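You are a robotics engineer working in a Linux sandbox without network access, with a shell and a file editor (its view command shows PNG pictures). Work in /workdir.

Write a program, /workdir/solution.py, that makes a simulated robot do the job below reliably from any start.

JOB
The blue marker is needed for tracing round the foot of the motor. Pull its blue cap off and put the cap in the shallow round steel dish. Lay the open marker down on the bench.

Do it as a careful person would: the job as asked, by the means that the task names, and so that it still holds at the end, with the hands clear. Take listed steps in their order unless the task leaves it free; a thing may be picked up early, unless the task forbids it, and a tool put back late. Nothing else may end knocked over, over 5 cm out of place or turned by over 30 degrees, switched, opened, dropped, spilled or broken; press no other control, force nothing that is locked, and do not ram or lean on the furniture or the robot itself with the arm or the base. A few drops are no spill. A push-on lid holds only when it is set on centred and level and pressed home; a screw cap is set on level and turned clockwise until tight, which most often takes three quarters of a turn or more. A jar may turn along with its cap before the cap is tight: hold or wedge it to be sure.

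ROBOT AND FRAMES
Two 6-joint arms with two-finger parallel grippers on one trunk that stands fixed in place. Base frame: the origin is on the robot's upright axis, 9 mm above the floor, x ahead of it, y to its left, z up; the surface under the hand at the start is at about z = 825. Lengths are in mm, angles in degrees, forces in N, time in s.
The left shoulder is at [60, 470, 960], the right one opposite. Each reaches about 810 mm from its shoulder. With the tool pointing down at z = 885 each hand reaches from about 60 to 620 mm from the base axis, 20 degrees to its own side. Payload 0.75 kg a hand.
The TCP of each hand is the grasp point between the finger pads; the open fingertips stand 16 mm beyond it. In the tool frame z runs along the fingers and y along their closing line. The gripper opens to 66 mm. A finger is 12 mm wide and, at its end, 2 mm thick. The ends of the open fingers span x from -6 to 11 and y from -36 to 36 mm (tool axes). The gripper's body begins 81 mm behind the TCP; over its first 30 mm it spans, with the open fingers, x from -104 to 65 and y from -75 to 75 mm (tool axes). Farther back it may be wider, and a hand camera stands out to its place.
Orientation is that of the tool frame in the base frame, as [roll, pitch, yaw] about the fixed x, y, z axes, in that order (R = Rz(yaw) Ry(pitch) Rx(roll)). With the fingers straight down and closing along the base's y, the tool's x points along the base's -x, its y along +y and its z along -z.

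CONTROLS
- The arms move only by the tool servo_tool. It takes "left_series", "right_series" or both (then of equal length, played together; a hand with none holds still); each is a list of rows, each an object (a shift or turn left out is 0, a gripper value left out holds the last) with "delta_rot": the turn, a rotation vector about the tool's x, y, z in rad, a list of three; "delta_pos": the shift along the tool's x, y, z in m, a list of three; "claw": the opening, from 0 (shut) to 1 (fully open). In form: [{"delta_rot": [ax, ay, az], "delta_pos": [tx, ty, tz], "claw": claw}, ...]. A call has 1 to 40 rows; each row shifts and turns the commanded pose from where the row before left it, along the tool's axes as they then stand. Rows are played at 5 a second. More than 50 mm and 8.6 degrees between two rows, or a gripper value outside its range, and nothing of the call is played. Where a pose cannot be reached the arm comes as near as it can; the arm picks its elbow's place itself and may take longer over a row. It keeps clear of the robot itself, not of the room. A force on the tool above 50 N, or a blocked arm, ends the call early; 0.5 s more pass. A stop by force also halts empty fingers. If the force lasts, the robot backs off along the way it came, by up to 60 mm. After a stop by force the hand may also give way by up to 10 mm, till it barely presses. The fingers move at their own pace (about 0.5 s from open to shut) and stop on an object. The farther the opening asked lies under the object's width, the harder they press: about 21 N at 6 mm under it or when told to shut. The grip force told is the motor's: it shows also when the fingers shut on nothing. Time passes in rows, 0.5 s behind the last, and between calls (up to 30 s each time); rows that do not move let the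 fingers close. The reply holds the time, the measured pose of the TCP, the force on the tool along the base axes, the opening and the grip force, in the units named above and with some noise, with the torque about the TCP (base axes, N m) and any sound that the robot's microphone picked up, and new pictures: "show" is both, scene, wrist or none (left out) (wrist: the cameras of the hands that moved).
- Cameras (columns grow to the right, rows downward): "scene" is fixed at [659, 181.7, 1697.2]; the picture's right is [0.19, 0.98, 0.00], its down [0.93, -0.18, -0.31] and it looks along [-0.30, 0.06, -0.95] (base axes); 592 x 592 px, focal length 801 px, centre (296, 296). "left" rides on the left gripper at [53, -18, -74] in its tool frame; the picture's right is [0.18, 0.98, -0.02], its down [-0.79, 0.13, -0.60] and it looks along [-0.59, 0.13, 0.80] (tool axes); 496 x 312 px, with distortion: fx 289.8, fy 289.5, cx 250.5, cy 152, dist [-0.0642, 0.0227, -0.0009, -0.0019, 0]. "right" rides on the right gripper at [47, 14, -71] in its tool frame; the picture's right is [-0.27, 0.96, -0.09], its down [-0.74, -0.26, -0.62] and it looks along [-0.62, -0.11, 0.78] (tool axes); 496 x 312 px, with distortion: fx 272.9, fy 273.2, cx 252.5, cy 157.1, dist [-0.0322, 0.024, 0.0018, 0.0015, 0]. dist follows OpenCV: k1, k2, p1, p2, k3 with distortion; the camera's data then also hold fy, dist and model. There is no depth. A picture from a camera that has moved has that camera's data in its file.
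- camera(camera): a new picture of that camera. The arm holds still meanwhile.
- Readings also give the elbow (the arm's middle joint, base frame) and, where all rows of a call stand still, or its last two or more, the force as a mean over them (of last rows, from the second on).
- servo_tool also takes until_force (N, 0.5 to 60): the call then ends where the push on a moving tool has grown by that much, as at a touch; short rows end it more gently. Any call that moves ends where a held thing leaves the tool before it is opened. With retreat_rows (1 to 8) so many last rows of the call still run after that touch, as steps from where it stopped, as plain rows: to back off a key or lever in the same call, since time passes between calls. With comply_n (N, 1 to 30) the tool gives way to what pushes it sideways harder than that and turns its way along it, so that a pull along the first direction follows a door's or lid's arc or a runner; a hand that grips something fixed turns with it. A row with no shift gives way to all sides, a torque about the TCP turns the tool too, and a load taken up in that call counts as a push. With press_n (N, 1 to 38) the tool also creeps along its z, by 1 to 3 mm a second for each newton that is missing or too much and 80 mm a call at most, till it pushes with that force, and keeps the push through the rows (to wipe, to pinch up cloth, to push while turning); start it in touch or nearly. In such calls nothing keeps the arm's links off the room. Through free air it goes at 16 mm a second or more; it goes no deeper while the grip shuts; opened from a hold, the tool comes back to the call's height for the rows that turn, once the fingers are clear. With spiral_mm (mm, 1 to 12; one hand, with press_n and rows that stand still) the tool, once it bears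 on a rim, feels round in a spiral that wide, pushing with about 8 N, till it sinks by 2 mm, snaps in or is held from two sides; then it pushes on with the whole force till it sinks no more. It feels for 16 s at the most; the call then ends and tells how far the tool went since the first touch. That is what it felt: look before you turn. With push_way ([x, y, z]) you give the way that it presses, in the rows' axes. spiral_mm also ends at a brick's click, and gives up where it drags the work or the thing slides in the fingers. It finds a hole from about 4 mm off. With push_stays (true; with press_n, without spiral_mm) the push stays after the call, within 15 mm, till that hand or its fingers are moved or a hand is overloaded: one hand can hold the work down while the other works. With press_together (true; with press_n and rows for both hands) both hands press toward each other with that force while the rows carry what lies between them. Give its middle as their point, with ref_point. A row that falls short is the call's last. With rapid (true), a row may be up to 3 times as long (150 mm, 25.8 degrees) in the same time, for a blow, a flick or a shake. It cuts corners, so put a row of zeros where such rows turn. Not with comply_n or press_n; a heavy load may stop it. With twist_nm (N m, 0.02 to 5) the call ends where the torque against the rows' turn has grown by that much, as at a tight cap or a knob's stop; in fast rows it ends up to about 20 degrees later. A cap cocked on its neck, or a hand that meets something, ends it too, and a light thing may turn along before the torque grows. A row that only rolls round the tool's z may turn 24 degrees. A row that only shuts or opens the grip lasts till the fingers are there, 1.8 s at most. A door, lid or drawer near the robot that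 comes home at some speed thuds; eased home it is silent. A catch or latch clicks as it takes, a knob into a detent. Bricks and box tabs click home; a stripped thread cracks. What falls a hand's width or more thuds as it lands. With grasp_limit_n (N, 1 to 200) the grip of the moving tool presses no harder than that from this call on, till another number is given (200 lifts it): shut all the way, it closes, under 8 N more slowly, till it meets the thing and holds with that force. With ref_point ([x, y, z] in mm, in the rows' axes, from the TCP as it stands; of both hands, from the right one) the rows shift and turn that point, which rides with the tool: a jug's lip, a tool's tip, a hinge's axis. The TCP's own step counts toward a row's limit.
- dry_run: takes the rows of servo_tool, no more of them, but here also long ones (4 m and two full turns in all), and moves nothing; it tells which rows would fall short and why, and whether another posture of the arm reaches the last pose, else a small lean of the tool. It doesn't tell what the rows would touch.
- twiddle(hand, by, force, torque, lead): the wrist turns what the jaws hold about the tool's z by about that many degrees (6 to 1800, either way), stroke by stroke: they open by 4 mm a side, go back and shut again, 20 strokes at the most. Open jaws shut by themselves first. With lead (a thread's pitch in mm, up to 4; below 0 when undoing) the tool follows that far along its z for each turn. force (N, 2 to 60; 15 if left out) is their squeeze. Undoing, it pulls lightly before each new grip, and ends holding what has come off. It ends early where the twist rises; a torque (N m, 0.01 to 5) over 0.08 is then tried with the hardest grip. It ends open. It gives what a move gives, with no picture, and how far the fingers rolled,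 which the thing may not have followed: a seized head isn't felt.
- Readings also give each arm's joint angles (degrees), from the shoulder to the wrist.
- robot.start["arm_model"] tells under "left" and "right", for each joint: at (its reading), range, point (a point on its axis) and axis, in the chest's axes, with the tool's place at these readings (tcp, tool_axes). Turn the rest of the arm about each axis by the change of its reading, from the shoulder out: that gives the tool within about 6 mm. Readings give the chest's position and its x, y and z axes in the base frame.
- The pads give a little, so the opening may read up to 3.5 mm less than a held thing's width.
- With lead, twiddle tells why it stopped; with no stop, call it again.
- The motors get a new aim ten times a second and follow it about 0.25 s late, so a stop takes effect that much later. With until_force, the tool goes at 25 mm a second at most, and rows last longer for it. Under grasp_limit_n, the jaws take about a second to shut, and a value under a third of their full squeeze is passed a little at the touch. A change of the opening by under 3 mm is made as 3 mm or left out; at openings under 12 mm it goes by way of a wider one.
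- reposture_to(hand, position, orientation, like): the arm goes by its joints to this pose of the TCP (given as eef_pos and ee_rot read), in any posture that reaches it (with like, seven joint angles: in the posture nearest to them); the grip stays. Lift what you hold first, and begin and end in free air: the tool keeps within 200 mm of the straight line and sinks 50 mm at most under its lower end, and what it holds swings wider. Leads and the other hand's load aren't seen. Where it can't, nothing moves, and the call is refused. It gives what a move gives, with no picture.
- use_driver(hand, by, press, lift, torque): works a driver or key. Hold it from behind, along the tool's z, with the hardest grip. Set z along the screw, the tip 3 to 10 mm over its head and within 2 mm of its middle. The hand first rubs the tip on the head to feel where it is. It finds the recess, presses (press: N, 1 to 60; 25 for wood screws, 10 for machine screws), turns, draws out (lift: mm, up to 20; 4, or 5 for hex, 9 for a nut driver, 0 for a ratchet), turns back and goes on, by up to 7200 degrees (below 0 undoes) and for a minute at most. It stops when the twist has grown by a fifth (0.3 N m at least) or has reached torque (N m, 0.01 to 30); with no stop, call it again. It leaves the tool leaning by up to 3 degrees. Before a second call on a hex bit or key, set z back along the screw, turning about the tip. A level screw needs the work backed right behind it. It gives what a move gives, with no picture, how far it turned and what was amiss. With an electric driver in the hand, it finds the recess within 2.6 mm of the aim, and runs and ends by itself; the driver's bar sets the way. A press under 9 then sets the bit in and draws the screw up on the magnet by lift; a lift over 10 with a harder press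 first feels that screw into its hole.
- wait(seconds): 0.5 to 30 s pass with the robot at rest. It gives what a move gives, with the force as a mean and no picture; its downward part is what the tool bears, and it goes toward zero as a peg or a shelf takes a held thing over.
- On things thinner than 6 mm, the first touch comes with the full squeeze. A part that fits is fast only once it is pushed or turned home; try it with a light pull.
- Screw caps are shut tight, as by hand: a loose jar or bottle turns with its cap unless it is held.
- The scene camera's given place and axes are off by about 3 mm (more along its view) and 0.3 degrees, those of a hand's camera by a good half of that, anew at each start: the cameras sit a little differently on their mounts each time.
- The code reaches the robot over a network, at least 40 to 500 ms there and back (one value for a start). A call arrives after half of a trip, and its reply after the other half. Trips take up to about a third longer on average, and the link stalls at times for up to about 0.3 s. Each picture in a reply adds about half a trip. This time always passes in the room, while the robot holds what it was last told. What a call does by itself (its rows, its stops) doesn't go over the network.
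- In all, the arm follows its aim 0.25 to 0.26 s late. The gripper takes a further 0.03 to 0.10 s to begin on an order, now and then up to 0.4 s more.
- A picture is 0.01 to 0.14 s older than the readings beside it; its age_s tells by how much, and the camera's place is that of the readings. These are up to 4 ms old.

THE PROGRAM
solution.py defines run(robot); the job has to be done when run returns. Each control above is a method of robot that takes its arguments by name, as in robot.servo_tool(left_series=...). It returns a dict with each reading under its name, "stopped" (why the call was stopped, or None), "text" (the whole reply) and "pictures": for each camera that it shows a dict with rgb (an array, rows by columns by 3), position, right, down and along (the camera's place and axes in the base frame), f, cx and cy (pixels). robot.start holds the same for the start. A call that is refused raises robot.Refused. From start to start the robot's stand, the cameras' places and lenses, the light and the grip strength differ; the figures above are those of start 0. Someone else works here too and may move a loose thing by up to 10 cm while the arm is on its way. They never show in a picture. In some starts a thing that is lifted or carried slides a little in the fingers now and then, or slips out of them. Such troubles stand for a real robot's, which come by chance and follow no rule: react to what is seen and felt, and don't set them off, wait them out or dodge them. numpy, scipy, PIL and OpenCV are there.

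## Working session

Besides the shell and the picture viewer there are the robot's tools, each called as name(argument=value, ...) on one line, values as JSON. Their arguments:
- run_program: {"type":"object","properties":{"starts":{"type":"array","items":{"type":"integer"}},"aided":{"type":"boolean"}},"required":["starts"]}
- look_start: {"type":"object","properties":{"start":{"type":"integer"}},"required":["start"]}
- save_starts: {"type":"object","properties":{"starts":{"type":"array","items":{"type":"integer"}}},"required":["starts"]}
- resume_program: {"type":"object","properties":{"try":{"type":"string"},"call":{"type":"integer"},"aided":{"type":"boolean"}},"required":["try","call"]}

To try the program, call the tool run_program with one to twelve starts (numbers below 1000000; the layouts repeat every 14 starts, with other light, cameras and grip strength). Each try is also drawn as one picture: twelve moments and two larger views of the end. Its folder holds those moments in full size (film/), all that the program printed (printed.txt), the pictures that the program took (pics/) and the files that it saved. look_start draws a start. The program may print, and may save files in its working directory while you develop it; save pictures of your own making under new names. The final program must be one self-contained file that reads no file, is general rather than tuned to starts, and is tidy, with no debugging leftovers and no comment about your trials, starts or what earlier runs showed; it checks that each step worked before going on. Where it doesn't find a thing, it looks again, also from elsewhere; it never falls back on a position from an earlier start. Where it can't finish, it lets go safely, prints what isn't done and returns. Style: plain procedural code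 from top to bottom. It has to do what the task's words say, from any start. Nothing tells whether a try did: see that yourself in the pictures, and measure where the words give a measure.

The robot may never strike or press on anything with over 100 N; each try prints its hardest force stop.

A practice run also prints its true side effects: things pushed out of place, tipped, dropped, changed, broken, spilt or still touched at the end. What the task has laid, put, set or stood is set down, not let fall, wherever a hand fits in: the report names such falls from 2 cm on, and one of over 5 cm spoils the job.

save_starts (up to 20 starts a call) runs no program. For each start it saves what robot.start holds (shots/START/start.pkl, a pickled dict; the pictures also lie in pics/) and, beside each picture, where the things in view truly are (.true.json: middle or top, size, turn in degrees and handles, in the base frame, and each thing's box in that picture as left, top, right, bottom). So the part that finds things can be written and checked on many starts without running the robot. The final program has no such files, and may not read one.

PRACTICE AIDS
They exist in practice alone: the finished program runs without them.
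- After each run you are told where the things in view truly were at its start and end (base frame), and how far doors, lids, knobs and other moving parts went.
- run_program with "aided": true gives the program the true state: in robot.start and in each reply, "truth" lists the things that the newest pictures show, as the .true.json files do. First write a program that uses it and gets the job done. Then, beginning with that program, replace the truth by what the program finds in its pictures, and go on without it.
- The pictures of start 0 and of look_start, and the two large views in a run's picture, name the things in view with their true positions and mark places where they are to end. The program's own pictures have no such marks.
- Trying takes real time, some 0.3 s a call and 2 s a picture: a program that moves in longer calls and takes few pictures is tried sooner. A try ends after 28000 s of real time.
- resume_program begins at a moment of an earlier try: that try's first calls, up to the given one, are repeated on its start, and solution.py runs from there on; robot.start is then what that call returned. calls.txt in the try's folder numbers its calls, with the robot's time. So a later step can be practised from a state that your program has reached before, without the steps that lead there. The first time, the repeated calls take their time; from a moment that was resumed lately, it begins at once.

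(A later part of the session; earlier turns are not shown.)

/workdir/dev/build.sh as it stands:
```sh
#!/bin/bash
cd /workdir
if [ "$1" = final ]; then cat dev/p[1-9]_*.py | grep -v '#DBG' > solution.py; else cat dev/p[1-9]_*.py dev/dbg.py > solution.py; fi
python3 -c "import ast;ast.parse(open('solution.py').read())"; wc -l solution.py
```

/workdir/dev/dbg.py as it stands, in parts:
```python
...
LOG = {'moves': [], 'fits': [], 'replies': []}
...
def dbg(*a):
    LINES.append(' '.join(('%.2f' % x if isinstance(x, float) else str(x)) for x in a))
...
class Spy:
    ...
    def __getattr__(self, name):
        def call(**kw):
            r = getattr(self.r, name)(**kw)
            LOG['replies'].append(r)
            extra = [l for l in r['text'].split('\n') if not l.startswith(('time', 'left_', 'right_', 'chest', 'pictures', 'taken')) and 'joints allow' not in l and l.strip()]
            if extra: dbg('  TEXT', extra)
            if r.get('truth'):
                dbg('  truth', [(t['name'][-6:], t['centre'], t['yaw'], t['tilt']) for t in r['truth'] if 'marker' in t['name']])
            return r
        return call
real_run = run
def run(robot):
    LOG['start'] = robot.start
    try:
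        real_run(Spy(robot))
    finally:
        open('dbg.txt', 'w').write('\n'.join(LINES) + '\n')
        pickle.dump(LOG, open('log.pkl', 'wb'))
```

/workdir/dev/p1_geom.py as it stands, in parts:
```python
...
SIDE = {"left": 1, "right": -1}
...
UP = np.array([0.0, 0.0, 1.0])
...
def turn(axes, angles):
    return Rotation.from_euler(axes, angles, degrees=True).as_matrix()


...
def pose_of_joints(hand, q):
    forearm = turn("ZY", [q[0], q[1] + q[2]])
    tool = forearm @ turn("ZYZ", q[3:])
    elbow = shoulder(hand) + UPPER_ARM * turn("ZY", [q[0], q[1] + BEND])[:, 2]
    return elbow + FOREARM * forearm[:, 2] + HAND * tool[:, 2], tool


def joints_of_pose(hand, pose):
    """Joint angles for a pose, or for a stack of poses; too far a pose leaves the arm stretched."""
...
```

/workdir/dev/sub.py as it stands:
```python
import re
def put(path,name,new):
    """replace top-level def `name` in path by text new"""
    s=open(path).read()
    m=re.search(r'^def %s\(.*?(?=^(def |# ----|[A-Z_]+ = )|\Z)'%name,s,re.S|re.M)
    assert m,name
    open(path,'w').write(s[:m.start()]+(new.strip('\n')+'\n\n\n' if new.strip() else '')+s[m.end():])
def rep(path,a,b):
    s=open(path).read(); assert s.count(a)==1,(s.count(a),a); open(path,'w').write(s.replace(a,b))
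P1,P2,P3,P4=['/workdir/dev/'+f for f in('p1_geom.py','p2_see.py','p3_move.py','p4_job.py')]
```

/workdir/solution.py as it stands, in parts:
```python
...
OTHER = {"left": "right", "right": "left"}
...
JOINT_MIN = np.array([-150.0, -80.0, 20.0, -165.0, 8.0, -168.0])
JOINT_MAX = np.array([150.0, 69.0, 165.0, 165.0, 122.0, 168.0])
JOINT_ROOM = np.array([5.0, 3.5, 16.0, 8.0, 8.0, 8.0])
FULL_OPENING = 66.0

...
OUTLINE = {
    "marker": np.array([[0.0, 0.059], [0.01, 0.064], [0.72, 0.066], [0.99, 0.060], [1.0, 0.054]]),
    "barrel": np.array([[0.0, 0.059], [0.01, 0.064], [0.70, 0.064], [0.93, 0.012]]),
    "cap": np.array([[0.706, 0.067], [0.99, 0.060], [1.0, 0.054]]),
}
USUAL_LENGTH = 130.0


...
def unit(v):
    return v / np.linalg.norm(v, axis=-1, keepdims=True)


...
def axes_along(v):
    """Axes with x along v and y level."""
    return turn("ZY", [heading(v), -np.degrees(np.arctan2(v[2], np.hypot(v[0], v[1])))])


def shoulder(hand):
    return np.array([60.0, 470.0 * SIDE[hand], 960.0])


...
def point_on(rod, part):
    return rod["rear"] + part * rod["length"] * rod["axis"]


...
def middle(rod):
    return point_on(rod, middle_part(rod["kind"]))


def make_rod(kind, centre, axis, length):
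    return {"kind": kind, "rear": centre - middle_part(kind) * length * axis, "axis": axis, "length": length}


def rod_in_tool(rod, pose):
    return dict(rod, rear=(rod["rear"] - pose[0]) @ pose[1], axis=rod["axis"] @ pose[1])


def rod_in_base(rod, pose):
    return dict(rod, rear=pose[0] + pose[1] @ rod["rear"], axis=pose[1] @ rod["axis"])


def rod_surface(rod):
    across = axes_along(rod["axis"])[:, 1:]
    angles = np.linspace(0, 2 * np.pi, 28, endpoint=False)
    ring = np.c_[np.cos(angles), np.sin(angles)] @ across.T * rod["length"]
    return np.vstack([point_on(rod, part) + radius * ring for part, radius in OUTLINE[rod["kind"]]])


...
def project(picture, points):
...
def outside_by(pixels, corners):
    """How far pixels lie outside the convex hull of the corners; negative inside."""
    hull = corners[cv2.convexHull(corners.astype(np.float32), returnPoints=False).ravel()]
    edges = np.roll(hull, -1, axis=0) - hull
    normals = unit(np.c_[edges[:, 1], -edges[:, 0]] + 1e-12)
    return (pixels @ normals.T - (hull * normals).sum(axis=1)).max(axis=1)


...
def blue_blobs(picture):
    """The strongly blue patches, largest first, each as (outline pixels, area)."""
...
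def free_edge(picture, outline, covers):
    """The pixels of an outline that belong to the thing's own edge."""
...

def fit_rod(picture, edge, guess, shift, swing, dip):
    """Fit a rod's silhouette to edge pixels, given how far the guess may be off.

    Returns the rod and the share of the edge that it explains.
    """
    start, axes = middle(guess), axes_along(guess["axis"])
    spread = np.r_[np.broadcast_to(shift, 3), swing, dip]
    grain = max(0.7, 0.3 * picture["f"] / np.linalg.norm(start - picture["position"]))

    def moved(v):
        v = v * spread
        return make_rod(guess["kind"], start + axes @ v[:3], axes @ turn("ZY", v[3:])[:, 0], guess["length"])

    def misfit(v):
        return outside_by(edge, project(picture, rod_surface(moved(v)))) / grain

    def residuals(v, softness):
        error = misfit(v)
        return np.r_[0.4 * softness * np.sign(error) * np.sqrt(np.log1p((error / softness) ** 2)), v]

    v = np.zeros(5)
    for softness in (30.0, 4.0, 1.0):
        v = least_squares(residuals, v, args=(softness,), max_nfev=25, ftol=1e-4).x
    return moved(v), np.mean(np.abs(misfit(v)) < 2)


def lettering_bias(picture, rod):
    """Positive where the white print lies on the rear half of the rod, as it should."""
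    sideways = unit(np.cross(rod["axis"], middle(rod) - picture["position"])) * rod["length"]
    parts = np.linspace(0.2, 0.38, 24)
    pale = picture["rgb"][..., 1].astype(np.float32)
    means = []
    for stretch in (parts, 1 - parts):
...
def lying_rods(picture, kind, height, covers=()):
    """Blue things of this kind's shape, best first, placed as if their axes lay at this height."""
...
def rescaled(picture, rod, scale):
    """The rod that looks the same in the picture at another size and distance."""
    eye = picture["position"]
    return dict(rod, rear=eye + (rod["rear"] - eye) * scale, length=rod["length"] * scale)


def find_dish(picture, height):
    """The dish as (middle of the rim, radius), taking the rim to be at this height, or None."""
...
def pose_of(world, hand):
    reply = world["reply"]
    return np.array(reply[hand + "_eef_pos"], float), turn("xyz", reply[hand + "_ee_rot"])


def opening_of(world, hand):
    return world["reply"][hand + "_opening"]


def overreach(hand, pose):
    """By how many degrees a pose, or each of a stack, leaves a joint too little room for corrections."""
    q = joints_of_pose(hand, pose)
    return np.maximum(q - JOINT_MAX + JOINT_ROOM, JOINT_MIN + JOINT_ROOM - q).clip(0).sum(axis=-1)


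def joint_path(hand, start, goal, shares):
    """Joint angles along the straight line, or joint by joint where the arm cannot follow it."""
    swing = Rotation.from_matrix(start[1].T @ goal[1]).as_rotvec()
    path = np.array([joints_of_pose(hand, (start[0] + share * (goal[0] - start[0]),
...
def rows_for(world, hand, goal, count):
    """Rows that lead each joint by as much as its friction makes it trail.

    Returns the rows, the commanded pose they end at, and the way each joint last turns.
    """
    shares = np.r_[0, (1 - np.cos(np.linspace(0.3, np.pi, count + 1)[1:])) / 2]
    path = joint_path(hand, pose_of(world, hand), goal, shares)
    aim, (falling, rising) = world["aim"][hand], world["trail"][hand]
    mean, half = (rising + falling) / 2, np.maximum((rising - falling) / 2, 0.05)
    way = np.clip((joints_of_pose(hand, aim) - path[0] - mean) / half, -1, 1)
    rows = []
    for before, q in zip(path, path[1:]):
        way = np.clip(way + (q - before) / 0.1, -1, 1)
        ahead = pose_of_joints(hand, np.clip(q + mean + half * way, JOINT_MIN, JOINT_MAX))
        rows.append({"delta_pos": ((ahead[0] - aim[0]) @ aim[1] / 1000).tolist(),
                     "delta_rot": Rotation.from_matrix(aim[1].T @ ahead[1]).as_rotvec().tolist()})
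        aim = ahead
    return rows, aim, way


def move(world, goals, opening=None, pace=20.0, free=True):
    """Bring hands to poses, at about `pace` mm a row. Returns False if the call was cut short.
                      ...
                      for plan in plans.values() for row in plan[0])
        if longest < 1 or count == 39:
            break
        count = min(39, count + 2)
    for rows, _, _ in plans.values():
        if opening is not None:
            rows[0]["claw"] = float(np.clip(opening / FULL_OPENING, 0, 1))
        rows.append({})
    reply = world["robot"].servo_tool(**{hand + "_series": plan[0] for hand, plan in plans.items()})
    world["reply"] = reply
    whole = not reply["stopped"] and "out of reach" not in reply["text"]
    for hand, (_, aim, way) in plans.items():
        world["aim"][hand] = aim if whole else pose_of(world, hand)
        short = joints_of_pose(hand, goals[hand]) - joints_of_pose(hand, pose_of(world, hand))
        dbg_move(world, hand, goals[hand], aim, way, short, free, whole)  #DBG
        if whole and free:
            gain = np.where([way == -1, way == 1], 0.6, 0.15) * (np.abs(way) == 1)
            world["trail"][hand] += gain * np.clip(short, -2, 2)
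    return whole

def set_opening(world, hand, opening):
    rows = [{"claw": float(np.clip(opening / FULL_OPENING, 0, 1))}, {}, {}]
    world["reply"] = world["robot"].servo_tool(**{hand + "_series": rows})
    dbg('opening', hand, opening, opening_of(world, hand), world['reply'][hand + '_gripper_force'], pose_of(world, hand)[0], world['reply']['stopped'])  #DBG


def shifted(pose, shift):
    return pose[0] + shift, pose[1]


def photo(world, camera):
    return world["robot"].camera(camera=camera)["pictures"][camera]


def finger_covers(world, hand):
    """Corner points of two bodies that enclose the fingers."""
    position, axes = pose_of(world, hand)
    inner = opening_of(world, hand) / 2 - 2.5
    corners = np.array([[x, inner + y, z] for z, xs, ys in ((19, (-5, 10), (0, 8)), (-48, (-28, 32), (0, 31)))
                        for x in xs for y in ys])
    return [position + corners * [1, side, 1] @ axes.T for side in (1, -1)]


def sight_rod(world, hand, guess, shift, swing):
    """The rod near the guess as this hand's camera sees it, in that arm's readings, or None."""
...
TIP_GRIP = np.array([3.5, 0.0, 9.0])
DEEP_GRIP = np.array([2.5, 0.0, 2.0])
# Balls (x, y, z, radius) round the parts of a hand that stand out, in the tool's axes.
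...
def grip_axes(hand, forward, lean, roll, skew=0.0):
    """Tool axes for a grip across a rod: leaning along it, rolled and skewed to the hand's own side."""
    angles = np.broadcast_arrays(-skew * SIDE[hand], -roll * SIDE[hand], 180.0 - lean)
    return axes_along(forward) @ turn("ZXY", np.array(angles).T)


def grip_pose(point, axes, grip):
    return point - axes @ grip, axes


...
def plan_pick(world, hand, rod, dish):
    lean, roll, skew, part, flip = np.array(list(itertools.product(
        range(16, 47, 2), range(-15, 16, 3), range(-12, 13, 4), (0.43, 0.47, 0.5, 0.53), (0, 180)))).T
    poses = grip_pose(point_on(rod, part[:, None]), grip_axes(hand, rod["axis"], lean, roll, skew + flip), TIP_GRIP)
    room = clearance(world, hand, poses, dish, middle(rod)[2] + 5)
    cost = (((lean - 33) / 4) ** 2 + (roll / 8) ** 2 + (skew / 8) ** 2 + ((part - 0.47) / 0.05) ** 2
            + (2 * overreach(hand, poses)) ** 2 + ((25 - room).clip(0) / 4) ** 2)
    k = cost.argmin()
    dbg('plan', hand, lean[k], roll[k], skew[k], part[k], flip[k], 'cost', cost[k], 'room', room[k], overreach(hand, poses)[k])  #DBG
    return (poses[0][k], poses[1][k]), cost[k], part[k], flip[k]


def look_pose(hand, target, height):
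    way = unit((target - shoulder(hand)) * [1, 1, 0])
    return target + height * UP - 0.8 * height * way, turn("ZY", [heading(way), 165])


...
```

```bash
cd /workdir && cat > dev/stiff.py <<'E'
import pickle,sys,glob,numpy as np
exec(open('/workdir/dev/p1_geom.py').read())
np.set_printoptions(precision=2,suppress=True,linewidth=200)
def jac(h,q):
    p,R=pose_of_joints(h,q);J=[]
    for k in range(6):
        p2,R2=pose_of_joints(h,q+np.eye(6)[k]*.01)
        J.append(np.r_[(p2-p)/1000,Rotation.from_matrix(R2@R.T).as_rotvec()]/np.radians(.01))
    return np.array(J)
def pose(r,h): return np.array(r[h+'_eef_pos'],float),turn('xyz',r[h+'_ee_rot'])
for f in sys.argv[1:]:
    rows=[]
    L=pickle.load(open(f+'/log.pkl','rb'))
    byt={r['time']:r for r in L['replies'] if 'left_force' in r}
    for m in L['moves']:
        if not m['whole']: break
        r=byt[m['t']];h=m['hand'];q=m['q'];J=jac(h,q)
        tau=-J@np.r_[r[h+'_force'],r[h+'_moment']]
        R=pose_of_joints(h,q)[1]
        gh=J@np.r_[UP,np.cross(-.12*R[:,2],UP)]
        rows.append(dict(h=h,q=q,tau=tau,gh=gh,aim=pose_of_joints(h,m['cmd']),way=m['way'],free=m['free']))
    def lag(v,r):
        o=v[:6] if r['h']=='left' else v[6:12]
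        p0,R0=pose(L['start'],r['h']);D=Rotation.from_rotvec(np.radians(o[3:])).as_matrix()
        return joints_of_pose(r['h'],(p0+o[:3]+D@(r['aim'][0]-p0),D@r['aim'][1]))-r['q']
    def pred(v,r):
        q=r['q'];a,b=np.sin(np.radians([q[1]+11,q[1]+q[2]]))
        return v[12:18]*(r['tau']+v[18]*r['gh']+v[19]*b*np.array([0,1,1,0,0,0])+v[20]*a*np.eye(6)[1])
    s=least_squares(lambda v:np.r_[np.ravel([lag(v,r)-pred(v,r) for r in rows]),.01*v[:12]],np.r_[np.zeros(12),.3,.2,.2,1,1,1,1,1,1],loss='soft_l1',f_scale=.2)
    v=s.x;print(f,'off',v[:6],v[6:12],'\n 1/K',v[12:18],'g',v[18:],'res',s.fun[:-12].reshape(-1,6).std(0))
    print([ (L['start'][h+'_eef_pos'],L['start'][h+'_ee_rot']) for h in SIDE])
    for r in rows[:20]: print(r['h'][0],lag(v,r),r['tau'],r['way'].round(0),int(r['free']))
E
python3 dev/stiff.py runs/008_start2; python3 - <<'E'
import pickle
for s in range(14):
    r=pickle.load(open(f'/workdir/shots/{s}/start.pkl','rb'));print(s,[(r[h+'_eef_pos'],r[h+'_ee_rot']) for h in('left','right')])
E
```

```text
runs/008_start2 off [ 2.47  0.95  5.25 -1.12  0.74  0.43] [ 0.54  1.83 -0.05  0.32 -0.18  0.05] 
 1/K [ 0.33  0.24  0.16  0.81  0.13 -0.58] g [35.71 11.06 12.45] res [0.26 0.67 0.44 0.42 0.55 0.41]
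[([282.0, 70.1, 1073.5], [179.3, -0.4, 179.9]), ([375.4, -184.6, 1008.7], [-179.3, -0.6, 179.9])]
l [ 0.33 -0.26  0.06 -0.18  0.2  -0.18] [0.15 0.46 4.43 0.21 2.03 0.03] [ 1. -1.  1. -1. -1.  1.] 1
r [ 0.59 -0.18  0.51 -0.33 -0.36  0.44] [-0.41  0.69  4.73 -0.41  2.93 -0.01] [-1. -1.  1.  1.  1. -1.] 1
r [ 0.34  1.34 -2.02  0.21  0.67 -0.29] [ 0.64 -3.22 -7.49  0.3  -5.55 -0.01] [ 1.  1. -1.  1.  1. -1.] 1
r [-0.04  0.18  0.04  0.26 -0.89  0.09] [ 0.19 -4.1  -7.96  0.13 -6.61 -0.  ] [-1.  1. -1.  1. -1. -1.] 1
r [ 0.24  0.61  0.4   0.28 -0.99 -0.05] [ 0.76  3.59  2.84  0.06  1.   -0.06] [ 1.  1.  1. -1. -1.  1.] 1
r [-0.2   1.17 -1.61  0.7  -0.02 -0.66] [-0.53 -3.52 -6.99  0.02 -5.29  0.07] [-1.  1. -1.  1.  1. -1.] 1
r [-0.    0.56  0.27  0.07 -0.75 -0.  ] [-0.13  3.82  2.55  0.06  0.82  0.09] [-1.  1.  1.  1. -1. -1.] 1
r [ 0.16  1.41  0.02 -0.26 -0.55  0.19] [ 1.04  7.29  3.42  0.14  0.47 -0.06] [ 1.  1.  1. -1. -1.  1.] 0
r [ 0.03  1.53 -0.52 -0.19 -0.7   0.23] [-0.26  3.5  -2.63  0.07 -3.2   0.07] [-1.  1. -0. -1. -1.  1.] 0
r [ 0.03 -1.59 -2.    0.33  0.22 -0.27] [-0.66 -6.37 -3.94 -0.03 -1.21  0.07] [-0. -1. -1.  1.  1. -1.] 1
r [ 0.04 -1.9   0.23  0.67 -0.89 -0.72] [ 0.39 -1.54  4.4   0.09  3.29 -0.03] [ 1. -1.  1. -1. -1.  1.] 1
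r [ 0.29 -1.5  -0.13  0.46  0.33 -0.28] [ 1.88 -3.97  1.14 -0.35  1.28  0.08] [ 1. -1.  1.  1.  1. -1.] 1
l [-0.05  0.78 -0.39 -1.56  0.63  0.61] [ 0.65  2.25 -2.18 -0.58 -0.8  -0.08] [-1.  1. -1. -1.  1.  1.] 1
l [-0.13  0.58 -0.92 -0.58  0.35 -0.55] [ 1.32  1.6  -3.07 -0.63 -1.47  0.04] [-1.  1. -1.  1.  1. -1.] 1
l [ 0.04  0.41 -0.58 -1.28  0.15  0.52] [ 0.43  3.14 -1.71 -0.35 -1.25 -0.06] [-1.  1. -1. -1. -1.  1.] 1
l [ 0.34 -1.92  0.44 -1.31  0.43  0.1 ] [-0.6  -4.31  0.78  0.19  1.26  0.03] [ 1. -1.  1. -1.  0.  1.] 1
r [ 0.53 -1.39 -0.01  0.35  0.36 -0.48] [ 2.59 -4.58  1.81 -0.58  1.14  0.08] [ 1. -1.  1.  1.  1. -1.] 0
l [ 0.93  0.41 -0.52 -1.27  0.55  0.48] [ 2.77  2.31 -2.77 -0.35 -1.28  0.12] [ 1.  1. -1.  1.  1. -1.] 0
r [ 0.79 -1.52  0.49  0.75  0.81 -0.43] [ 2.13 -5.27  1.86 -0.43  1.33  0.21] [ 1. -1.  1.  1.  1. -1.] 0
l [ 1.48  0.53 -0.88 -0.24  0.07 -0.14] [ 4.98  3.57 -1.46 -0.32 -1.96  0.07] [ 1.  1. -1.  1.  1.  1.] 0
0 [([312.7, 455.2, 1098.0], [179.9, -0.4, 179.8]), ([289.0, 18.0, 973.0], [-179.1, -0.4, -180.0])]
1 [([330.5, 128.1, 1050.0], [179.3, -0.4, 180.0]), ([326.8, -136.2, 996.0], [-179.4, -0.4, 180.0])]
2 [([282.0, 70.1, 1073.5], [179.3, -0.4, 179.9]), ([375.4, -184.6, 1008.7], [-179.3, -0.6, 179.9])]
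3 [([283.1, 308.5, 1151.4], [179.6, -0.4, -180.0]), ([300.4, -469.4, 1157.6], [179.9, -0.4, 179.9])]
4 [([334.9, 391.3, 1085.4], [179.8, -0.4, 180.0]), ([290.4, -0.2, 1059.9], [-179.2, -0.3, -179.9])]
5 [([329.9, 128.0, 997.7], [179.4, -0.6, 180.0]), ([312.6, -167.3, 1047.2], [-179.4, -0.5, 180.0])]
6 [([302.5, 185.8, 1130.0], [179.3, -0.5, 180.0]), ([285.0, -52.6, 1062.5], [-179.3, -0.5, -179.9])]
7 [([278.7, 80.3, 1057.1], [179.2, -0.4, -180.0]), ([376.6, -236.1, 986.3], [-179.6, -0.4, -179.9])]
8 [([416.7, 211.6, 987.4], [179.6, -0.6, 179.9]), ([311.3, -169.9, 1054.0], [-179.5, -0.4, 180.0])]
9 [([395.1, 469.6, 1036.1], [179.9, -0.6, -179.9]), ([246.6, -371.5, 1172.8], [-179.8, -0.2, -180.0])]
10 [([370.6, 193.2, 986.4], [179.4, -0.6, 179.9]), ([387.6, -156.4, 982.6], [-179.5, -0.6, -180.0])]
11 [([403.8, 310.1, 1073.8], [179.7, -0.5, 180.0]), ([290.1, -10.2, 1071.7], [-179.3, -0.5, -179.8])]
12 [([327.7, 135.4, 1058.5], [179.4, -0.4, 179.9]), ([323.2, -145.4, 1031.4], [-179.4, -0.3, 180.0])]
13 [([310.3, 170.9, 1057.6], [179.5, -0.5, 180.0]), ([279.4, -78.4, 1079.5], [-179.3, -0.3, -180.0])]
```

```bash
cd /workdir/dev && python3 - <<'E'
from sub import *
rep(P1,'USUAL_LENGTH = 130.0\n','''LABEL = (0.13, 0.67)
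USUAL_LENGTH = 130.0
''')
put(P2,'fit_rod','''
def fit_rod(picture, edge, guess, shift, swing, dip):
    """Fit a rod's silhouette to edge pixels, given how far the guess may be off.

    Beside the pale label the blue may end short of the silhouette, which counts for little.
    Returns the rod and the share of the edge that it explains.
    """
    start, axes = middle(guess), axes_along(guess["axis"])
    spread = np.r_[np.broadcast_to(shift, 3), swing, dip]
    grain = max(0.7, 0.3 * picture["f"] / np.linalg.norm(start - picture["position"]))
    parts = np.linspace(*OUTLINE[guess["kind"]][[0, -1], 0], 40)

    def moved(v):
        v = v * spread
        return make_rod(guess["kind"], start + axes @ v[:3], axes @ turn("ZY", v[3:])[:, 0], guess["length"])

    def misfit(v, labelled):
        error = outside_by(edge, project(picture, rod_surface(moved(v)))) / grain
        return np.where(labelled & (error < -0.5), -0.5 + 0.05 * (error + 0.5), error)

    def residuals(v, softness, labelled):
        error = misfit(v, labelled)
        return np.r_[0.4 * softness * np.sign(error) * np.sqrt(np.log1p((error / softness) ** 2)), v]

    v, labelled = np.zeros(5), False
    for softness in (30.0, 4.0, 1.5):
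        v = least_squares(residuals, v, args=(softness, labelled), max_nfev=25, ftol=1e-4).x
        spine = project(picture, point_on(moved(v), parts[:, None]))
        beside = parts[np.linalg.norm(edge[:, None] - spine, axis=2).argmin(axis=1)]
        labelled = (beside > LABEL[0]) & (beside < LABEL[1])
    return moved(v), np.mean(np.abs(misfit(v, labelled)) < 2)
''')
put(P3,'opening_of','''
def opening_of(world, hand):
    return world["reply"][hand + "_opening"]


def play(world, series):
    """Play rows for one hand or both, and note what the hands no longer hold."""
    world["reply"] = world["robot"].servo_tool(**{hand + "_series": rows for hand, rows in series.items()})
    for hand in SIDE:
        if opening_of(world, hand) < EMPTY_OPENING:
            if world["held"][hand]: dbg('LOST', hand, world["held"][hand]["kind"])  #DBG
            world["held"][hand] = None
''')
rep(P1,'FULL_OPENING = 66.0','FULL_OPENING, EMPTY_OPENING = 66.0, 4.0')
rep(P3,'''    way = np.clip((joints_of_pose(hand, aim) - path[0] - mean) / half, -1, 1)
    rows = []
    for before, q in zip(path, path[1:]):
        way = np.clip(way + (q - before) / 0.1, -1, 1)
        ahead = pose_of_joints(hand, np.clip(q + mean + half * way, JOINT_MIN, JOINT_MAX))
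''','''    lag = joints_of_pose(hand, aim) - path[0] - mean
    way = np.clip(lag / half, -1, 1)
    strain = lag - half * way
    rows = []
    for before, q, share in zip(path, path[1:], shares[1:]):
        way = np.clip(way + (q - before) / 0.1, -1, 1)
        lead = mean + half * way + strain * (1 - share) ** 2
        ahead = pose_of_joints(hand, np.clip(q + lead, JOINT_MIN, JOINT_MAX))
''')
rep(P3,'''    reply = world["robot"].servo_tool(**{hand + "_series": plan[0] for hand, plan in plans.items()})
    world["reply"] = reply
    whole = not reply["stopped"] and "out of reach" not in reply["text"]
''','''    play(world, {hand: plan[0] for hand, plan in plans.items()})
    whole = not world["reply"]["stopped"] and "out of reach" not in world["reply"]["text"]
''')
rep(P3,'''    rows = [{"claw": float(np.clip(opening / FULL_OPENING, 0, 1))}, {}, {}]
    world["reply"] = world["robot"].servo_tool(**{hand + "_series": rows})
''','''    play(world, {hand: [{"claw": float(np.clip(opening / FULL_OPENING, 0, 1))}, {}, {}]})
''')
put(P3,'shifted','''
def shifted(pose, shift):
    return pose[0] + shift, pose[1]


def sink_to_touch(world, hand, pose, most):
    """Sink from this pose in small steps till the hand no longer follows."""
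    step = 0.009 * np.linalg.norm((pose[0] - shoulder(hand))[:2])
    heights = []
    for depth in np.arange(0, most + 3 * step, step):
        if not move(world, {hand: shifted(pose, -depth * UP)}, pace=6, free=False):
            return False
        heights.append(pose_of(world, hand)[0][2])
        if len(heights) > 2 and heights[-3] - heights[-1] < 0.8 * step and heights[-2] - heights[-1] < 0.5 * step:
            return True
    return False
''')
s=open(P4).read()
s=s[:s.index('def run(robot)')]
s=s.replace('(0.43, 0.47, 0.5, 0.53)','(0.55, 0.58)').replace('(part - 0.47)','(part - 0.55)')
s=s.replace('DEEP_GRIP = np.array([2.5, 0.0, 2.0])','DEEP_GRIP = np.array([2.5, 0.0, 3.0])\nMEET_ROLL = 66.0')
s+='''def close_on(world, hand, rod, grip):
    """Shut the fingers on a rod and note how it lies in them."""
    set_opening(world, hand, 0)
    if not EMPTY_OPENING < opening_of(world, hand) < 0.2 * rod["length"]:
        return False
    rod = rod_in_tool(rod, pose_of(world, hand))
    part = (grip - rod["rear"]) @ rod["axis"] / rod["length"]
    axis = unit(rod["axis"] * [1, 0, 1])
    world["held"][hand] = dict(rod, axis=axis, rear=grip - part * rod["length"] * axis, part=part)
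    dbg('held', hand, float(part), 'off', point_on(rod, part) - grip, 'lean', float(lean_of(world["held"][hand])))  #DBG
    return True


def lean_of(held):
    return np.degrees(np.arctan(-held["axis"][2] / held["axis"][0]))


def away_from(axis, pose):
    """The way from a rod's axis straight out toward the hand that grips it."""
    return unit(axis * (pose[1][:, 2] @ axis) - pose[1][:, 2])


def let_go(world, hand):
    pose, held = pose_of(world, hand), world["held"][hand]
    world["held"][hand] = None
    set_opening(world, hand, 44)
    move(world, {hand: shifted(pose, 75 * away_from(pose[1] @ held["axis"], pose))})


def take_over(world, hand, part, lean, grip):
    """Grip the rod that the other hand holds out."""
    holder = OTHER[hand]
    held = world["held"][holder]
    ahead = turn("z", SIDE[hand] * (lean_of(held) - lean) / 2)[:, 0]
    offer = grip_pose(world["meeting"], grip_axes(holder, ahead, lean_of(held), MEET_ROLL),
                      point_on(held, (part + held["part"]) / 2))
    rod = rod_in_base(held, offer)
    way = np.sign(rod["axis"] @ ahead)
    view = grip_pose(middle(rod), grip_axes(hand, ahead, 10, MEET_ROLL), np.array([-40.0, 0, 105]))
    move(world, {hand: view, holder: offer})
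    set_opening(world, hand, FULL_OPENING)
    rod = sight_rod(world, hand, rod, 20, 8)
    dbg([joints_of_pose(h, pose_of(world, h)) for h in SIDE])  #DBG
    for back, shift in ((35, (4, 7, 7)), (0, (3, 5, 5)), (0, 3)):
        if not rod:
            return False
        pose = grip_pose(point_on(rod, part), grip_axes(hand, way * rod["axis"], lean, MEET_ROLL), grip)
        if np.linalg.norm(pose[0] - pose_of(world, hand)[0]) < 4:
            break
        move(world, {hand: shifted(pose, back * away_from(rod["axis"], pose))}, opening=50, pace=12)
        rod = sight_rod(world, hand, rod, shift, 3)
    dbg([joints_of_pose(h, pose_of(world, h)) for h in SIDE])  #DBG
    return bool(rod) and close_on(world, hand, rod, grip)


def pull(world, hand):
    holder = OTHER[hand]
    poses = {h: pose_of(world, h) for h in SIDE}
    axis = unit(sum(poses[h][1] @ world["held"][h]["axis"] for h in SIDE))
    for reach in (15, 30, 45):
        move(world, {hand: shifted(poses[hand], reach * axis), holder: shifted(poses[holder], -reach * axis)},
             pace=4, free=False)


def run(robot):
    world = {"robot": robot, "reply": robot.start, "aim": {}, "trail": {}, "camera": {}, "held": dict.fromkeys(SIDE)}
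    for hand in SIDE:
        position, axes = pose_of(world, hand)
        q = joints_of_pose(hand, (position, axes))
        sag = np.clip(q[1] + q[2] + q[4] - 180, 0, 1.3)
        world["aim"][hand] = pose_of_joints(hand, q - sag * np.array([0, 0.5, 0.5, 0, 0, 0]))
        world["trail"][hand] = np.array([[-0.3, -2.0, -1.0, -0.6, -0.5, -0.6], [0.3, 0.5, 0.4, 0.6, 0.5, 0.6]])
        picture = robot.start["pictures"][hand]
        world["camera"][hand] = (picture["position"] - 11 * picture["along"] - position) @ axes
    safe = min(pose_of(world, hand)[0][2] for hand in SIDE)
    park = {h: (np.array([270, 400 * SIDE[h], safe + 20]), turn("ZY", [-20 * SIDE[h], 165])) for h in SIDE}
    move(world, park, pace=28)
    scene = photo(world, "scene")
    rod = lying_rods(scene, "marker", safe - 190)[0]
    hand = "left" if middle(rod)[1] > 10 else "right"
    move(world, {hand: look_pose(hand, middle(rod), 190)}, pace=28)
    for height in (130, None):
        picture = photo(world, hand)
        seen = lying_rods(picture, "marker", middle(rod)[2], finger_covers(world, hand))[0]
        a, b = middle(rod) - scene["position"], middle(seen) - picture["position"]
        weight = np.eye(3) / 13 + np.outer(unit(b), unit(b)) * (1 / 7 - 1 / 13)
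        slope, gap = weight @ (a / rod["length"] - b / seen["length"]), weight @ (picture["position"] - scene["position"])
        length = slope @ gap / (slope @ slope)
        rod, seen = rescaled(scene, rod, length / rod["length"]), rescaled(picture, seen, length / seen["length"])
        dbg('look', middle(rod), middle(seen), float(length), seen['dbg'])
        if height: move(world, {hand: look_pose(hand, middle(rod), height)})
    dish = find_dish(scene, middle(rod)[2] + 52)
    world["meeting"] = np.array([min(middle(rod)[0] - 160, 500), 0, middle(rod)[2] + 140])
    other = OTHER[hand]
    pose = plan_pick(world, hand, rod, dish)[0]
    move(world, {hand: shifted(pose, 70 * UP - 105 * rod["axis"])})
    seen = sight_rod(world, hand, rod, 12, 4)
    rel = (dish[0] - middle(rod)) @ axes_along(rod["axis"])
    pose, _, part, way = plan_pick(world, hand, seen, (middle(seen) + axes_along(seen["axis"]) @ rel, dish[1]))
    move(world, {hand: shifted(pose, 55 * UP - 10 * rod["axis"])})
    move(world, {hand: shifted(pose, 22 * UP)}, opening=36, pace=12)
    seen = sight_rod(world, hand, seen, (3, 6, 5), 2)
    pose, _, part, way = plan_pick(world, hand, seen, (middle(seen) + axes_along(seen["axis"]) @ rel, dish[1]))
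    dbg('touch', sink_to_touch(world, hand, shifted(pose, 5 * UP), 30))
    seen = sight_rod(world, hand, seen, 3, 2)
    close_on(world, hand, seen, TIP_GRIP)
    spot = pose_of(world, hand)
    lean = lean_of(world["held"][hand])
    move(world, {hand: shifted(spot, 60 * UP)}, pace=10)
    move(world, {hand: shifted(spot, 120 * UP - 50 * rod["axis"])})
    assert take_over(world, other, 0.12, 12, DEEP_GRIP)
    photo(world, other)
    let_go(world, hand)
    assert take_over(world, hand, 0.88, 10, DEEP_GRIP)
    photo(world, hand)
    pull(world, hand)
    photo(world, hand); photo(world, "scene")
    move(world, {other: shifted(pose_of(world, other), [0, 190 * SIDE[other], 0])})
    move(world, {hand: look_pose(hand, dish[0], 130)})
    photo(world, hand); photo(world, "scene")
    down = grip_pose(dish[0], grip_axes(hand, unit((dish[0] - shoulder(hand)) * [1, 1, 0]), 14, 0), DEEP_GRIP)
    move(world, {hand: shifted(down, 25 * UP)})
    photo(world, hand); photo(world, "scene")
    dbg('touch', sink_to_touch(world, hand, shifted(down, -10 * UP), 50))
    photo(world, hand)
    let_go(world, hand)
    move(world, {hand: look_pose(hand, dish[0], 130)}, opening=66)
    photo(world, hand); photo(world, "scene")
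    world["held"][other]["kind"] = "barrel"
    assert take_over(world, hand, 0.54, lean, TIP_GRIP)
    photo(world, hand); photo(world, "scene")
    let_go(world, other)
    move(world, {other: park[other], hand: shifted(spot, 120 * UP - 50 * rod["axis"])})
    move(world, {hand: shifted(spot, 50 * UP)})
    dbg('touch', sink_to_touch(world, hand, shifted(spot, 20 * UP), 40))
    photo(world, hand)
    set_opening(world, hand, 24)
    photo(world, hand)
    move(world, {hand: shifted(spot, 60 * UP)}, pace=10)
    move(world, {hand: look_pose(hand, middle(rod), 130)}, opening=66)
    photo(world, hand); photo(world, "scene")
'''
open(P4,'w').write(s)
s=open('dbg.py').read()
s=s.replace("""            if r.get('truth'):
                dbg('  truth', [(t['name'][-6:], t['centre'], t['yaw'], t['tilt']) for t in r['truth'] if 'marker' in t['name']])
""","""            if r.get('truth'):
                now = ' '.join('%s %s %d/%d' % (t['name'][-4:], np.array(t['centre']).astype(int), t['yaw'], t['tilt']) for t in r['truth'] if 'marker' in t['name'])
                if now != LOG.get('last'): dbg('  truth', now)
                LOG['last'] = now
""")
open('dbg.py','w').write(s)
E
cd .. && bash dev/build.sh && python3 - <<'E'
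import pickle,sys
sys.path.insert(0,'/workdir')
from solution import *
L=pickle.load(open('/workdir/runs/008_start2/log.pkl','rb'))
for f in L['fits'][2:]:
    p=f['picture'];e=free_edge(p,blue_blobs(p)[0][0],f['covers'])
    r,s=fit_rod(p,e,f['guess'],f['shift'],f['swing'],f['swing'])
    print(f['n'],middle(f['rod']),middle(r),'dip %.1f %.1f'%(np.degrees(f['rod']['axis'][2]),np.degrees(r['axis'][2])),round(s,2))
E
```

```text
664 solution.py
9 [636.6 -27.8 781.3] [632.2 -30.4 788.4] dip 5.0 0.0 1.0
11 [640.6 -26.7 785.4] [634.1 -28.8 788.2] dip 3.1 1.8 0.96
13 [639.9 -27.1 787.7] [638.8 -27.3 788.8] dip 3.0 2.1 0.94
15 [641.2 -26.5 786.7] [641.  -26.6 787.6] dip 2.7 1.9 0.98
17 [635.4 -32.8 785.8] [634.6 -30.6 790.4] dip -2.3 3.3 0.97
19 [631.4 -34.8 827.7] [630.8 -32.1 832.5] dip -3.3 2.6 0.99
22 [464.6   0.7 915.1] [465.5  -1.6 917.5] dip -5.4 -3.2 0.94
24 [474.6 -33.9 926.5] [475.  -34.  926.1] dip 0.5 0.7 0.97
26 [472.7 -28.2 924.5] [469.4 -25.3 926.7] dip 4.2 3.5 0.95
28 [472.8 -25.8 926.2] [470.3 -23.7 927.7] dip 4.0 3.3 0.92
30 [473.9 -25.4 927.3] [473.  -23.6 928.2] dip 2.9 2.2 0.98
32 [472.1 -23.8 924.7] [470.8 -20.9 926.6] dip 1.9 3.7 1.0
```

run_program(starts=[2], aided=true)

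```text
start 2: the program crashed; ended at 111 s after 68 calls; force stops 0; side effects: marker is still touched; picture: runs/009_start2/film.png
truly, at the start (base frame, mm): blue marker middle [620.0, -40.0, 790.0], turned 106.0 degrees; steel parts dish middle [433.0, -61.0, 819.0], turned -73.0 degrees; pliers handle middle [600.0, 4.0, 789.0], turned to 0.0 degrees (shut 0.0, open 32.0); yellow pliers middle [601.0, 29.0, 789.0], turned -144.0 degrees; marker cap middle [666.0, -27.0, 790.0], turned 106.0 degrees; measuring jug middle [723.0, -292.0, 854.0], turned 120.0 degrees; thin drill bit middle [573.0, 207.0, 801.0], turned 95.0 degrees; wide-head screw middle [559.0, 240.0, 803.0], turned 148.0 degrees; spray can cap middle [715.0, 51.0, 892.0], turned -145.0 degrees
truly, at the end (base frame, mm): blue marker middle [477.0, 17.0, 929.0], turned 108.0 degrees; marker cap middle [431.0, -73.0, 820.0], turned 140.0 degrees; steel parts dish middle [434.0, -62.0, 819.0], turned -72.0 degrees; yellow pliers middle [601.0, 29.0, 789.0], turned -144.0 degrees; pliers handle middle [600.0, 4.0, 789.0], turned to 0.0 degrees (shut 0.0, open 32.0); spray can cap middle [715.0, 51.0, 892.0], turned -145.0 degrees; spray button middle [715.0, 51.0, 897.0], slid to -0.0 (shut 0.0, open 3.0); thin drill bit middle [573.0, 207.0, 801.0], turned 95.0 degrees; cutting oil can middle [715.0, 51.0, 835.0], turned -145.0 degrees; drill battery middle [711.0, 158.0, 835.0], turned -137.0 degrees; cordless drill middle [790.0, 228.0, 829.0], turned -137.0 degrees; measuring jug middle [723.0, -292.0, 854.0], turned 120.0 degrees; orange tumbler bowl middle [904.0, -18.0, 860.0], turned -98.0 degrees
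truly, parts that move: pliers handle turns from 0 (shut) to 32 (open) degrees: 0 at the start, 0 to 0 on the way, 0 at the end; spray button slides from 0 (shut) to 3 (open) mm: -0 at the start, -0 to -0 on the way, -0 at the end; drill battery release key turns from 0 (shut) to 12 (open) degrees: -0 at the start, -0 to -0 on the way, -0 at the end; drill trigger slides from 0 (shut) to 8 (open) mm: -0 at the start, -0 to -0 on the way, -0 at the end; drill chuck turns from 0 (shut) to 1440 (open) degrees: 1172.4 at the start, 1172.4 to 1172.4 on the way, 1172.4 at the end; drill torque collar turns from 0 (shut) to 300 (open) degrees: 120 at the start, 120 to 120 on the way, 120 at the end; motor fan turns from 0 (shut) to 360 (open) degrees: -0 at the start, -0 to -0 on the way, -0 at the end; black turntable top turns from 0 (shut) to 360 (open) degrees: -0 at the start, -0 to -0 on the way, -0 at the end
Traceback (most recent call last):
  File "solution.py", line 661, in run
    real_run(Spy(robot))
    ~~~~~~~~^^^^^^^^^^^^
  File "solution.py", line 610, in run
    assert take_over(world, hand, 0.54, lean, TIP_GRIP)
           ~~~~~~~~~^^^^^^^^^^^^^^^^^^^^^^^^^^^^^^^^^^^
AssertionError
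```

```bash
cd /workdir && cut -c1-170 runs/009_start2/dbg.txt | sed 's/  */ /g'; ls runs/009_start2/pics/*.png | tr '\n' ' ' | sed 's#runs/009_start2/pics/##g'
```

```text
 truth rker [620 -40 790] 106/90
#1 t4 l [ 270. 400. 1028.7] err [-2.4 -0.6 2.6] lag [-0.3 -0.7 -0. 0.5 -0.2 -0.4] F [10 -4 8] op 65.90 
#1 t4 r [ 270. -400. 1028.7] err [-4.1 -1.5 2.8] lag [ 0.3 -0.7 0.1 0. -0. 0.1] F [11 6 6] op 65.90 
 truth rker [620 -40 790] 106/90 cap [666 -27 790] 106/90
#3 t8 r [ 509.5 -125.1 1008.7] err [-2.6 1.6 -6.9] lag [ 0.1 0.8 -2.4 0.3 1.1 -0.4] F [-21 -17 -9] op 65.90 
look [627.9 -37.1 795.5] [631.5 -39.1 795.7] 121.31 (np.float64(1.0), np.float64(0.8040278098471481))
#5 t11 r [ 545.1 -100.2 925.5] err [ 1.6 5.3 -2.8] lag [-0.2 -0.6 0.1 -0.1 -0.8 0.2] F [-24 -19 -4] op 65.90 
look [627. -38.7 787.2] [632.1 -34.9 787.5] 122.56 (np.float64(0.9878048780487805), np.float64(0.7992220095697515))
plan right 40.00 6.00 12.00 0.55 0.00 cost 17.63 room 11.29 0.00
#7 t14 r [529.4 -67.5 866.3] err [ -2. -1.6 -12.6] lag [ 0.2 -2.4 0.1 -1.1 -0.6 1.2] F [17 15 -6] op 65.90 
 fit#8 r marker [647.3 -21.9 789.1] moved [20.3 16.8 1.9] head 16.7 dip -0.4 share 0.83 tool [-60.3 -20. 129.4] [-77. -19. 61.]
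plan right 46.00 15.00 4.00 0.55 0.00 cost 181.15 room 1.80 5.77
#9 t17 r [640.6 -26.4 852.5] err [-2.2 -2.6 -3.3] lag [-0.1 0.2 -1.5 0. 0.2 0. ] F [-27 -21 4] op 65.90 
#10 t19 r [650.2 -23.7 819.5] err [-0. 1.7 -0.3] lag [-0.2 -0.3 -0.4 0. -0.3 -0.4] F [-29 -23 4] op 35.90 
 fit#11 r marker [645. -26.4 789.6] moved [-2.3 -4.5 0.5] head 14.2 dip -2.5 share 0.89 tool [ 24.5 -10.1 15. ] [-68. -12. 72.]
plan right 46.00 15.00 8.00 0.55 0.00 cost 157.51 room 3.41 5.32
#12 t21 r [648.4 -28.5 802.9] err [-1.3 2.1 4. ] lag [-0.4 0.5 -0.4 0.1 0.7 -0. ] F [1 3 9] op 35.70 
#13 t22 r [648.4 -28.5 796.3] err [ 1.6 3.3 11.2] lag [-0.3 0.3 -0.8 0.1 -0.2 0. ] F [-24 -18 9] op 35.90 
#14 t24 r [648.4 -28.5 789.7] err [ 2.8 3.4 17.6] lag [-0.3 0. -0.8 0.2 0. -0.4] F [-30 -22 6] op 35.90 
touch True
 fit#15 r marker [644.2 -26.8 788.4] moved [-0.8 -0.4 -1.1] head 15.2 dip 0.4 share 0.95 tool [18.1 -4.1 8. ] [-73. -11. 68.]
 truth rker [619 -38 790] 109/90 cap [664 -23 790] 109/90
opening right 0 15.40 23.30 [651.4 -25.1 807.4] None
held right 0.59 off [ 6.7 -5.3 6.4] lean 42.81
 truth rker [614 -42 826] 109/90 cap [660 -26 826] 109/90
#17 t29 r [651.4 -25.1 867.4] err [ -3.9 -3.3 -23.4] lag [-0.2 -2.9 -1.3 0.1 0.1 0. ] F [-3 -2 -9] op 15.40 
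 truth rker [571 -53 903] 109/88 cap [617 -37 904] 109/88
#18 t31 r [603.2 -38.5 927.4] err [ 0.1 -0.5 -5.8] lag [ 0.1 -2.6 -0.3 -0.2 -0.1 0.5] F [25 19 -3] op 15.40 
 truth rker [463 2 933] 101/90 cap [510 13 933] 101/90
#19 t36 l [405.2 74.4 966.4] err [-1.8 -2.4 -3.5] lag [-0.2 0.1 -0.9 -0.3 0.2 0.3] F [-11 10 4] op 65.90 
#19 t36 r [493.6 -1.2 930.8] err [0.3 1.1 1.4] lag [ 0. -2.4 0.2 0.4 0.7 -0. ] F [15 13 -7] op 15.40 
opening left 66.00 65.90 0.10 [403.2 71.9 962.9] None
 fit#21 l marker [470.8 -10.1 932.3] moved [-13.3 -14.9 5.1] head 12.4 dip 0.4 share 0.92 tool [-26.3 -11.8 106.8] [-98. -3. 21.]
[array([ -41.5, 12.8, 117.8, -124.4, 25.5, 51. ]), array([ 42. , 34.1, 93.5, 137.1, 25.6, -73. ])]
#22 t40 l [419.5 14.6 947.6] err [-1.1 -0.1 -0.2] lag [-0.1 0.5 -1.1 -0.1 -0.1 0.4] F [-10 12 3] op 50.00 
 fit#23 l marker [469.7 -8. 931.8] moved [-1.2 2.1 -0.5] head 12.7 dip 0.5 share 0.84 tool [-36.5 0.8 45.2] [-98. -0. 20.]
#24 t43 l [425.3 -14.8 932.8] err [ 0.3 0.6 -0.6] lag [-0.3 0.4 -1. -0.8 -0.2 0.9] F [-9 14 4] op 50.00 
 truth rker [463 2 933] 102/90 cap [510 13 933] 101/90
 fit#25 l marker [469.3 -7.5 931.6] moved [-0.3 0.5 -0.2] head 9.4 dip -1.4 share 0.77 tool [-42.5 -0.4 12.3] [-96. 1. 27.]
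[array([ -48.2, 27.8, 100.4, -132.8, 20. , 56.9]), array([ 42. , 34.1, 93.5, 137.2, 25.6, -73. ])]
 truth rker [463 2 932] 102/90 cap [510 13 933] 102/90
opening left 0 10.80 23.00 [425.6 -14.4 932.2] None
held left 0.13 off [-0.9 -0.5 -3.3] lean 15.84
 truth rker [463 2 932] 102/90 cap [510 12 932] 102/90
opening right 44 44.30 0.10 [494.1 -0.6 931.5] None
#29 t49 r [511.8 -65.9 963.1] err [-0.8 1.1 2.5] lag [-0.2 -2.3 0.2 0.1 0.2 -0.2] F [13 11 -7] op 44.30 
 truth rker [461 13 930] 95/89 cap [509 13 932] 95/89
#30 t52 r [404.6 -85.1 966.4] err [ 0.7 -1.1 3.4] lag [ 0.3 -2. 0. -0.2 0.2 0.5] F [11 9 -6] op 44.30 
#30 t52 l [422.6 5.5 928.6] err [-1.6 -0.9 -0.5] lag [ 0.1 0.4 -0.9 -0.2 0.4 0.1] F [-14 9 4] op 10.80 
opening right 66.00 65.90 0.00 [404.6 -86.1 969.6] None
 fit#32 r marker [466.6 27.5 912.7] moved [ -0. 27.4 -14.4] head -7.4 dip 6.5 share 0.95 tool [-32.9 -5.6 137.3] [-100. 7. 6.]
[array([ -42.2, 28.2, 100.8, -108.6, 32.6, 43.6]), array([ 34.3, 14.1, 114.8, 101.2, 38.8, -38.4])]
 truth rker [461 13 930] 95/89 cap [509 13 931] 95/89
#33 t58 r [508.2 -13.3 933.7] err [1.4 1.1 5.1] lag [ 0.2 -0.1 -0.5 0.7 -0.3 -0.6] F [-14 -12 2] op 50.00 
 fit#34 r marker [472.1 31.4 914.5] moved [5.4 4. 1.8] head -5.9 dip 4.8 share 0.93 tool [52.1 -2. 34.3] [-98. -2. 21.]
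#35 t60 r [519.7 23.4 919.9] err [-1.3 -0.2 1.5] lag [-0. 0.3 -1.3 -0.2 0.2 0.2] F [-15 -13 4] op 50.00 
 fit#36 r marker [467.3 23.4 919.8] moved [-4.8 -8. 5.3] head -2.9 dip 3.7 share 0.89 tool [ 49. 0.2 -14.7] [-97. 1. 23.]
#37 t62 r [515.4 17.9 924.3] err [0.1 1.8 1.9] lag [-0.3 -0.7 -0.7 0.3 0.4 -0.4] F [-12 -7 1] op 50.00 
 fit#38 r marker [467.8 23.6 919.1] moved [ 0.5 0.2 -0.7] head -2.1 dip 3.1 share 0.95 tool [48. -2.9 -5.4] [-98. -1. 19.]
[array([ -42.2, 28.2, 100.8, -108.7, 32.6, 43.8]), array([ 37.5, 42.3, 75.1, 89.5, 33.8, -24.3])]
 truth rker [461 13 931] 98/88 cap [509 13 933] 99/88
opening right 0 12.00 23.00 [515.8 19.6 926.4] None
held right 0.88 off [ 0.1 -3.4 0.6] lean 11.06
 truth rker [459 24 927] 99/88 cap [507 25 928] 99/88
#41 t66 r [530.8 18.9 926.9] err [-17.1 12.9 -5.3] lag [-1.8 -0.3 -1. 0.4 -0.6 -0. ] F [-27 -13 4] op 11.80 
#41 t66 l [406.3 5.3 927.9] err [12.9 9.2 -3.6] lag [-1.6 -1.7 -0. 1. 0.1 -0.9] F [ 24 -12 -7] op 10.80 
 TEXT ['heard: pop']
 truth rker [431 16 920] 95/89 cap [538 11 932] 99/88
#42 t69 r [545.8 18.2 927.3] err [-0.2 -1.3 -1.7] lag [-0.1 -0. -0.9 0.3 -0.1 0.1] F [-19 -12 4] op 11.80 
#42 t69 l [391.3 6. 927.5] err [ 0.1 1.5 -9.4] lag [-0. -2. -0.3 1. 0.4 -0.5] F [ 14 -12 -8] op 10.80 
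 truth rker [415 14 923] 94/89 cap [554 10 931] 99/87
#43 t72 r [560.7 17.5 927.8] err [-0. -1.3 -2.6] lag [-0.1 -0.1 -1. -0.2 0. 0.5] F [-22 -14 4] op 11.80 
#43 t72 l [376.4 6.7 927. ] err [-1.7 0.1 -6.1] lag [-0.1 -1.9 -0.1 0.2 0.1 -0.1] F [ 12 -11 -8] op 10.80 
 truth rker [413 205 922] 96/88 cap [554 10 931] 99/87
#46 t76 l [374.7 196.8 920.9] err [-0.9 0.4 -1.1] lag [-0.1 -1.5 0. 0.1 0. -0.1] F [12 -6 -3] op 10.80 
 truth rker [413 205 922] 96/88 cap [ 358 -151 973] 138/88
#47 t80 r [ 364.9 -135.8 969.2] err [ 0.5 -0.6 1.4] lag [ 0.4 -2.1 0.5 -0.6 -0.1 0.3] F [14 13 0] op 11.80 
 truth rker [413 205 922] 96/88 cap [428 -72 870] 138/88
#50 t84 r [436.1 -57.7 867.7] err [-1.5 0.2 -1.5] lag [ 0. 0.2 -1.3 0.1 0.6 -0.1] F [-14 -18 0] op 11.80 
 truth rker [413 205 922] 96/88 cap [429 -75 834] 138/89
#53 t87 r [436.1 -57.7 832.7] err [-0.2 -2.7 -2.9] lag [ 0. 0. 0. -0. -0.1 0.4] F [3 4 6] op 11.80 
 truth rker [413 205 922] 96/88 cap [430 -73 834] 138/88
#54 t89 r [436.1 -57.7 827.7] err [ 1. -0.9 2.1] lag [ 0.3 0.4 -0.3 -0.1 -0.1 0.2] F [ 1 -2 7] op 11.80 
 truth rker [413 205 923] 96/88 cap [430 -72 833] 137/88
#55 t90 r [436.1 -57.7 822.6] err [ 1.5 -0.5 6.9] lag [ 0.3 0.9 0.3 -0.1 -0.3 0. ] F [ 4 2 16] op 11.80 
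touch True
 truth rker [413 205 922] 95/88 cap [431 -73 820] 140/90
opening right 44 43.30 0.10 [433.3 -54.2 830.5] None
#58 t95 r [434.6 -61.4 904.4] err [ 2. -1.5 -2.4] lag [ 0. -2.6 -0.5 -0.1 -0.3 0.3] F [-2 -2 -9] op 43.90 
#59 t98 r [ 364.9 -135.8 969.2] err [-1.2 -0.7 0.9] lag [ 0.1 -2. -0. 0. 0.2 -0.1] F [12 14 0] op 65.70 
 truth rker [477 17 929] 108/90 cap [431 -73 820] 140/90
#62 t103 r [447.3 -95.4 966.4] err [-0.2 0.7 -1.3] lag [-0.3 0.1 0.1 0.6 0.4 -0.4] F [1 1 4] op 65.70 
#62 t103 l [443.1 -2.4 928.6] err [-1.4 -0.1 0.3] lag [-0.1 0.6 -1.2 -0.3 -0.2 0.5] F [-9 14 3] op 10.80 
opening right 66.00 65.70 0.10 [447.1 -94.7 965.1] None
 fit#64 r barrel [476.1 32.3 911.9] moved [ -6.7 28.6 -15.3] head 9.4 dip 4.7 share 0.95 tool [-38.8 -0.2 136.8] [-100. 5. 8.]
[array([ -47.5, 28. , 101.1, -144.8, 19. , 67.3]), array([ 26. , 25.8, 95.9, 79.6, 58.4, -28.2])]
#65 t108 r [486.8 -6.6 930.1] err [ 1.3 -0.1 -1.5] lag [ 0.2 -0.2 -0.6 0.4 0.3 -0.6] F [-11 -12 5] op 49.80 
 fit#66 r barrel [477.3 34.3 917.5] moved [1.1 2. 5.7] head 11.1 dip 3.0 share 0.84 tool [29.8 7.2 31.2] [-71. -1. 71.]
#67 t110 r [484.2 27.3 921.5] err [-1.5 -2.1 -0.9] lag [ 0.1 0.2 -1.4 -0.6 -0.5 0.5] F [-12 -15 4] op 49.80 
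sight none
000_left.png 000_right.png 000_scene.png 002_scene.png 004_right.png 007_right.png 009_right.png 013_right.png 018_right.png 026_left.png 028_left.png 031_left.png 033_left.png 039_right.png 042_right.png 044_right.png 046_right.png 049_right.png 054_right.png 055_scene.png 059_right.png 060_scene.png 062_right.png 063_scene.png 068_right.png 073_right.png 074_scene.png 078_right.png 080_right.png 083_right.png 
```

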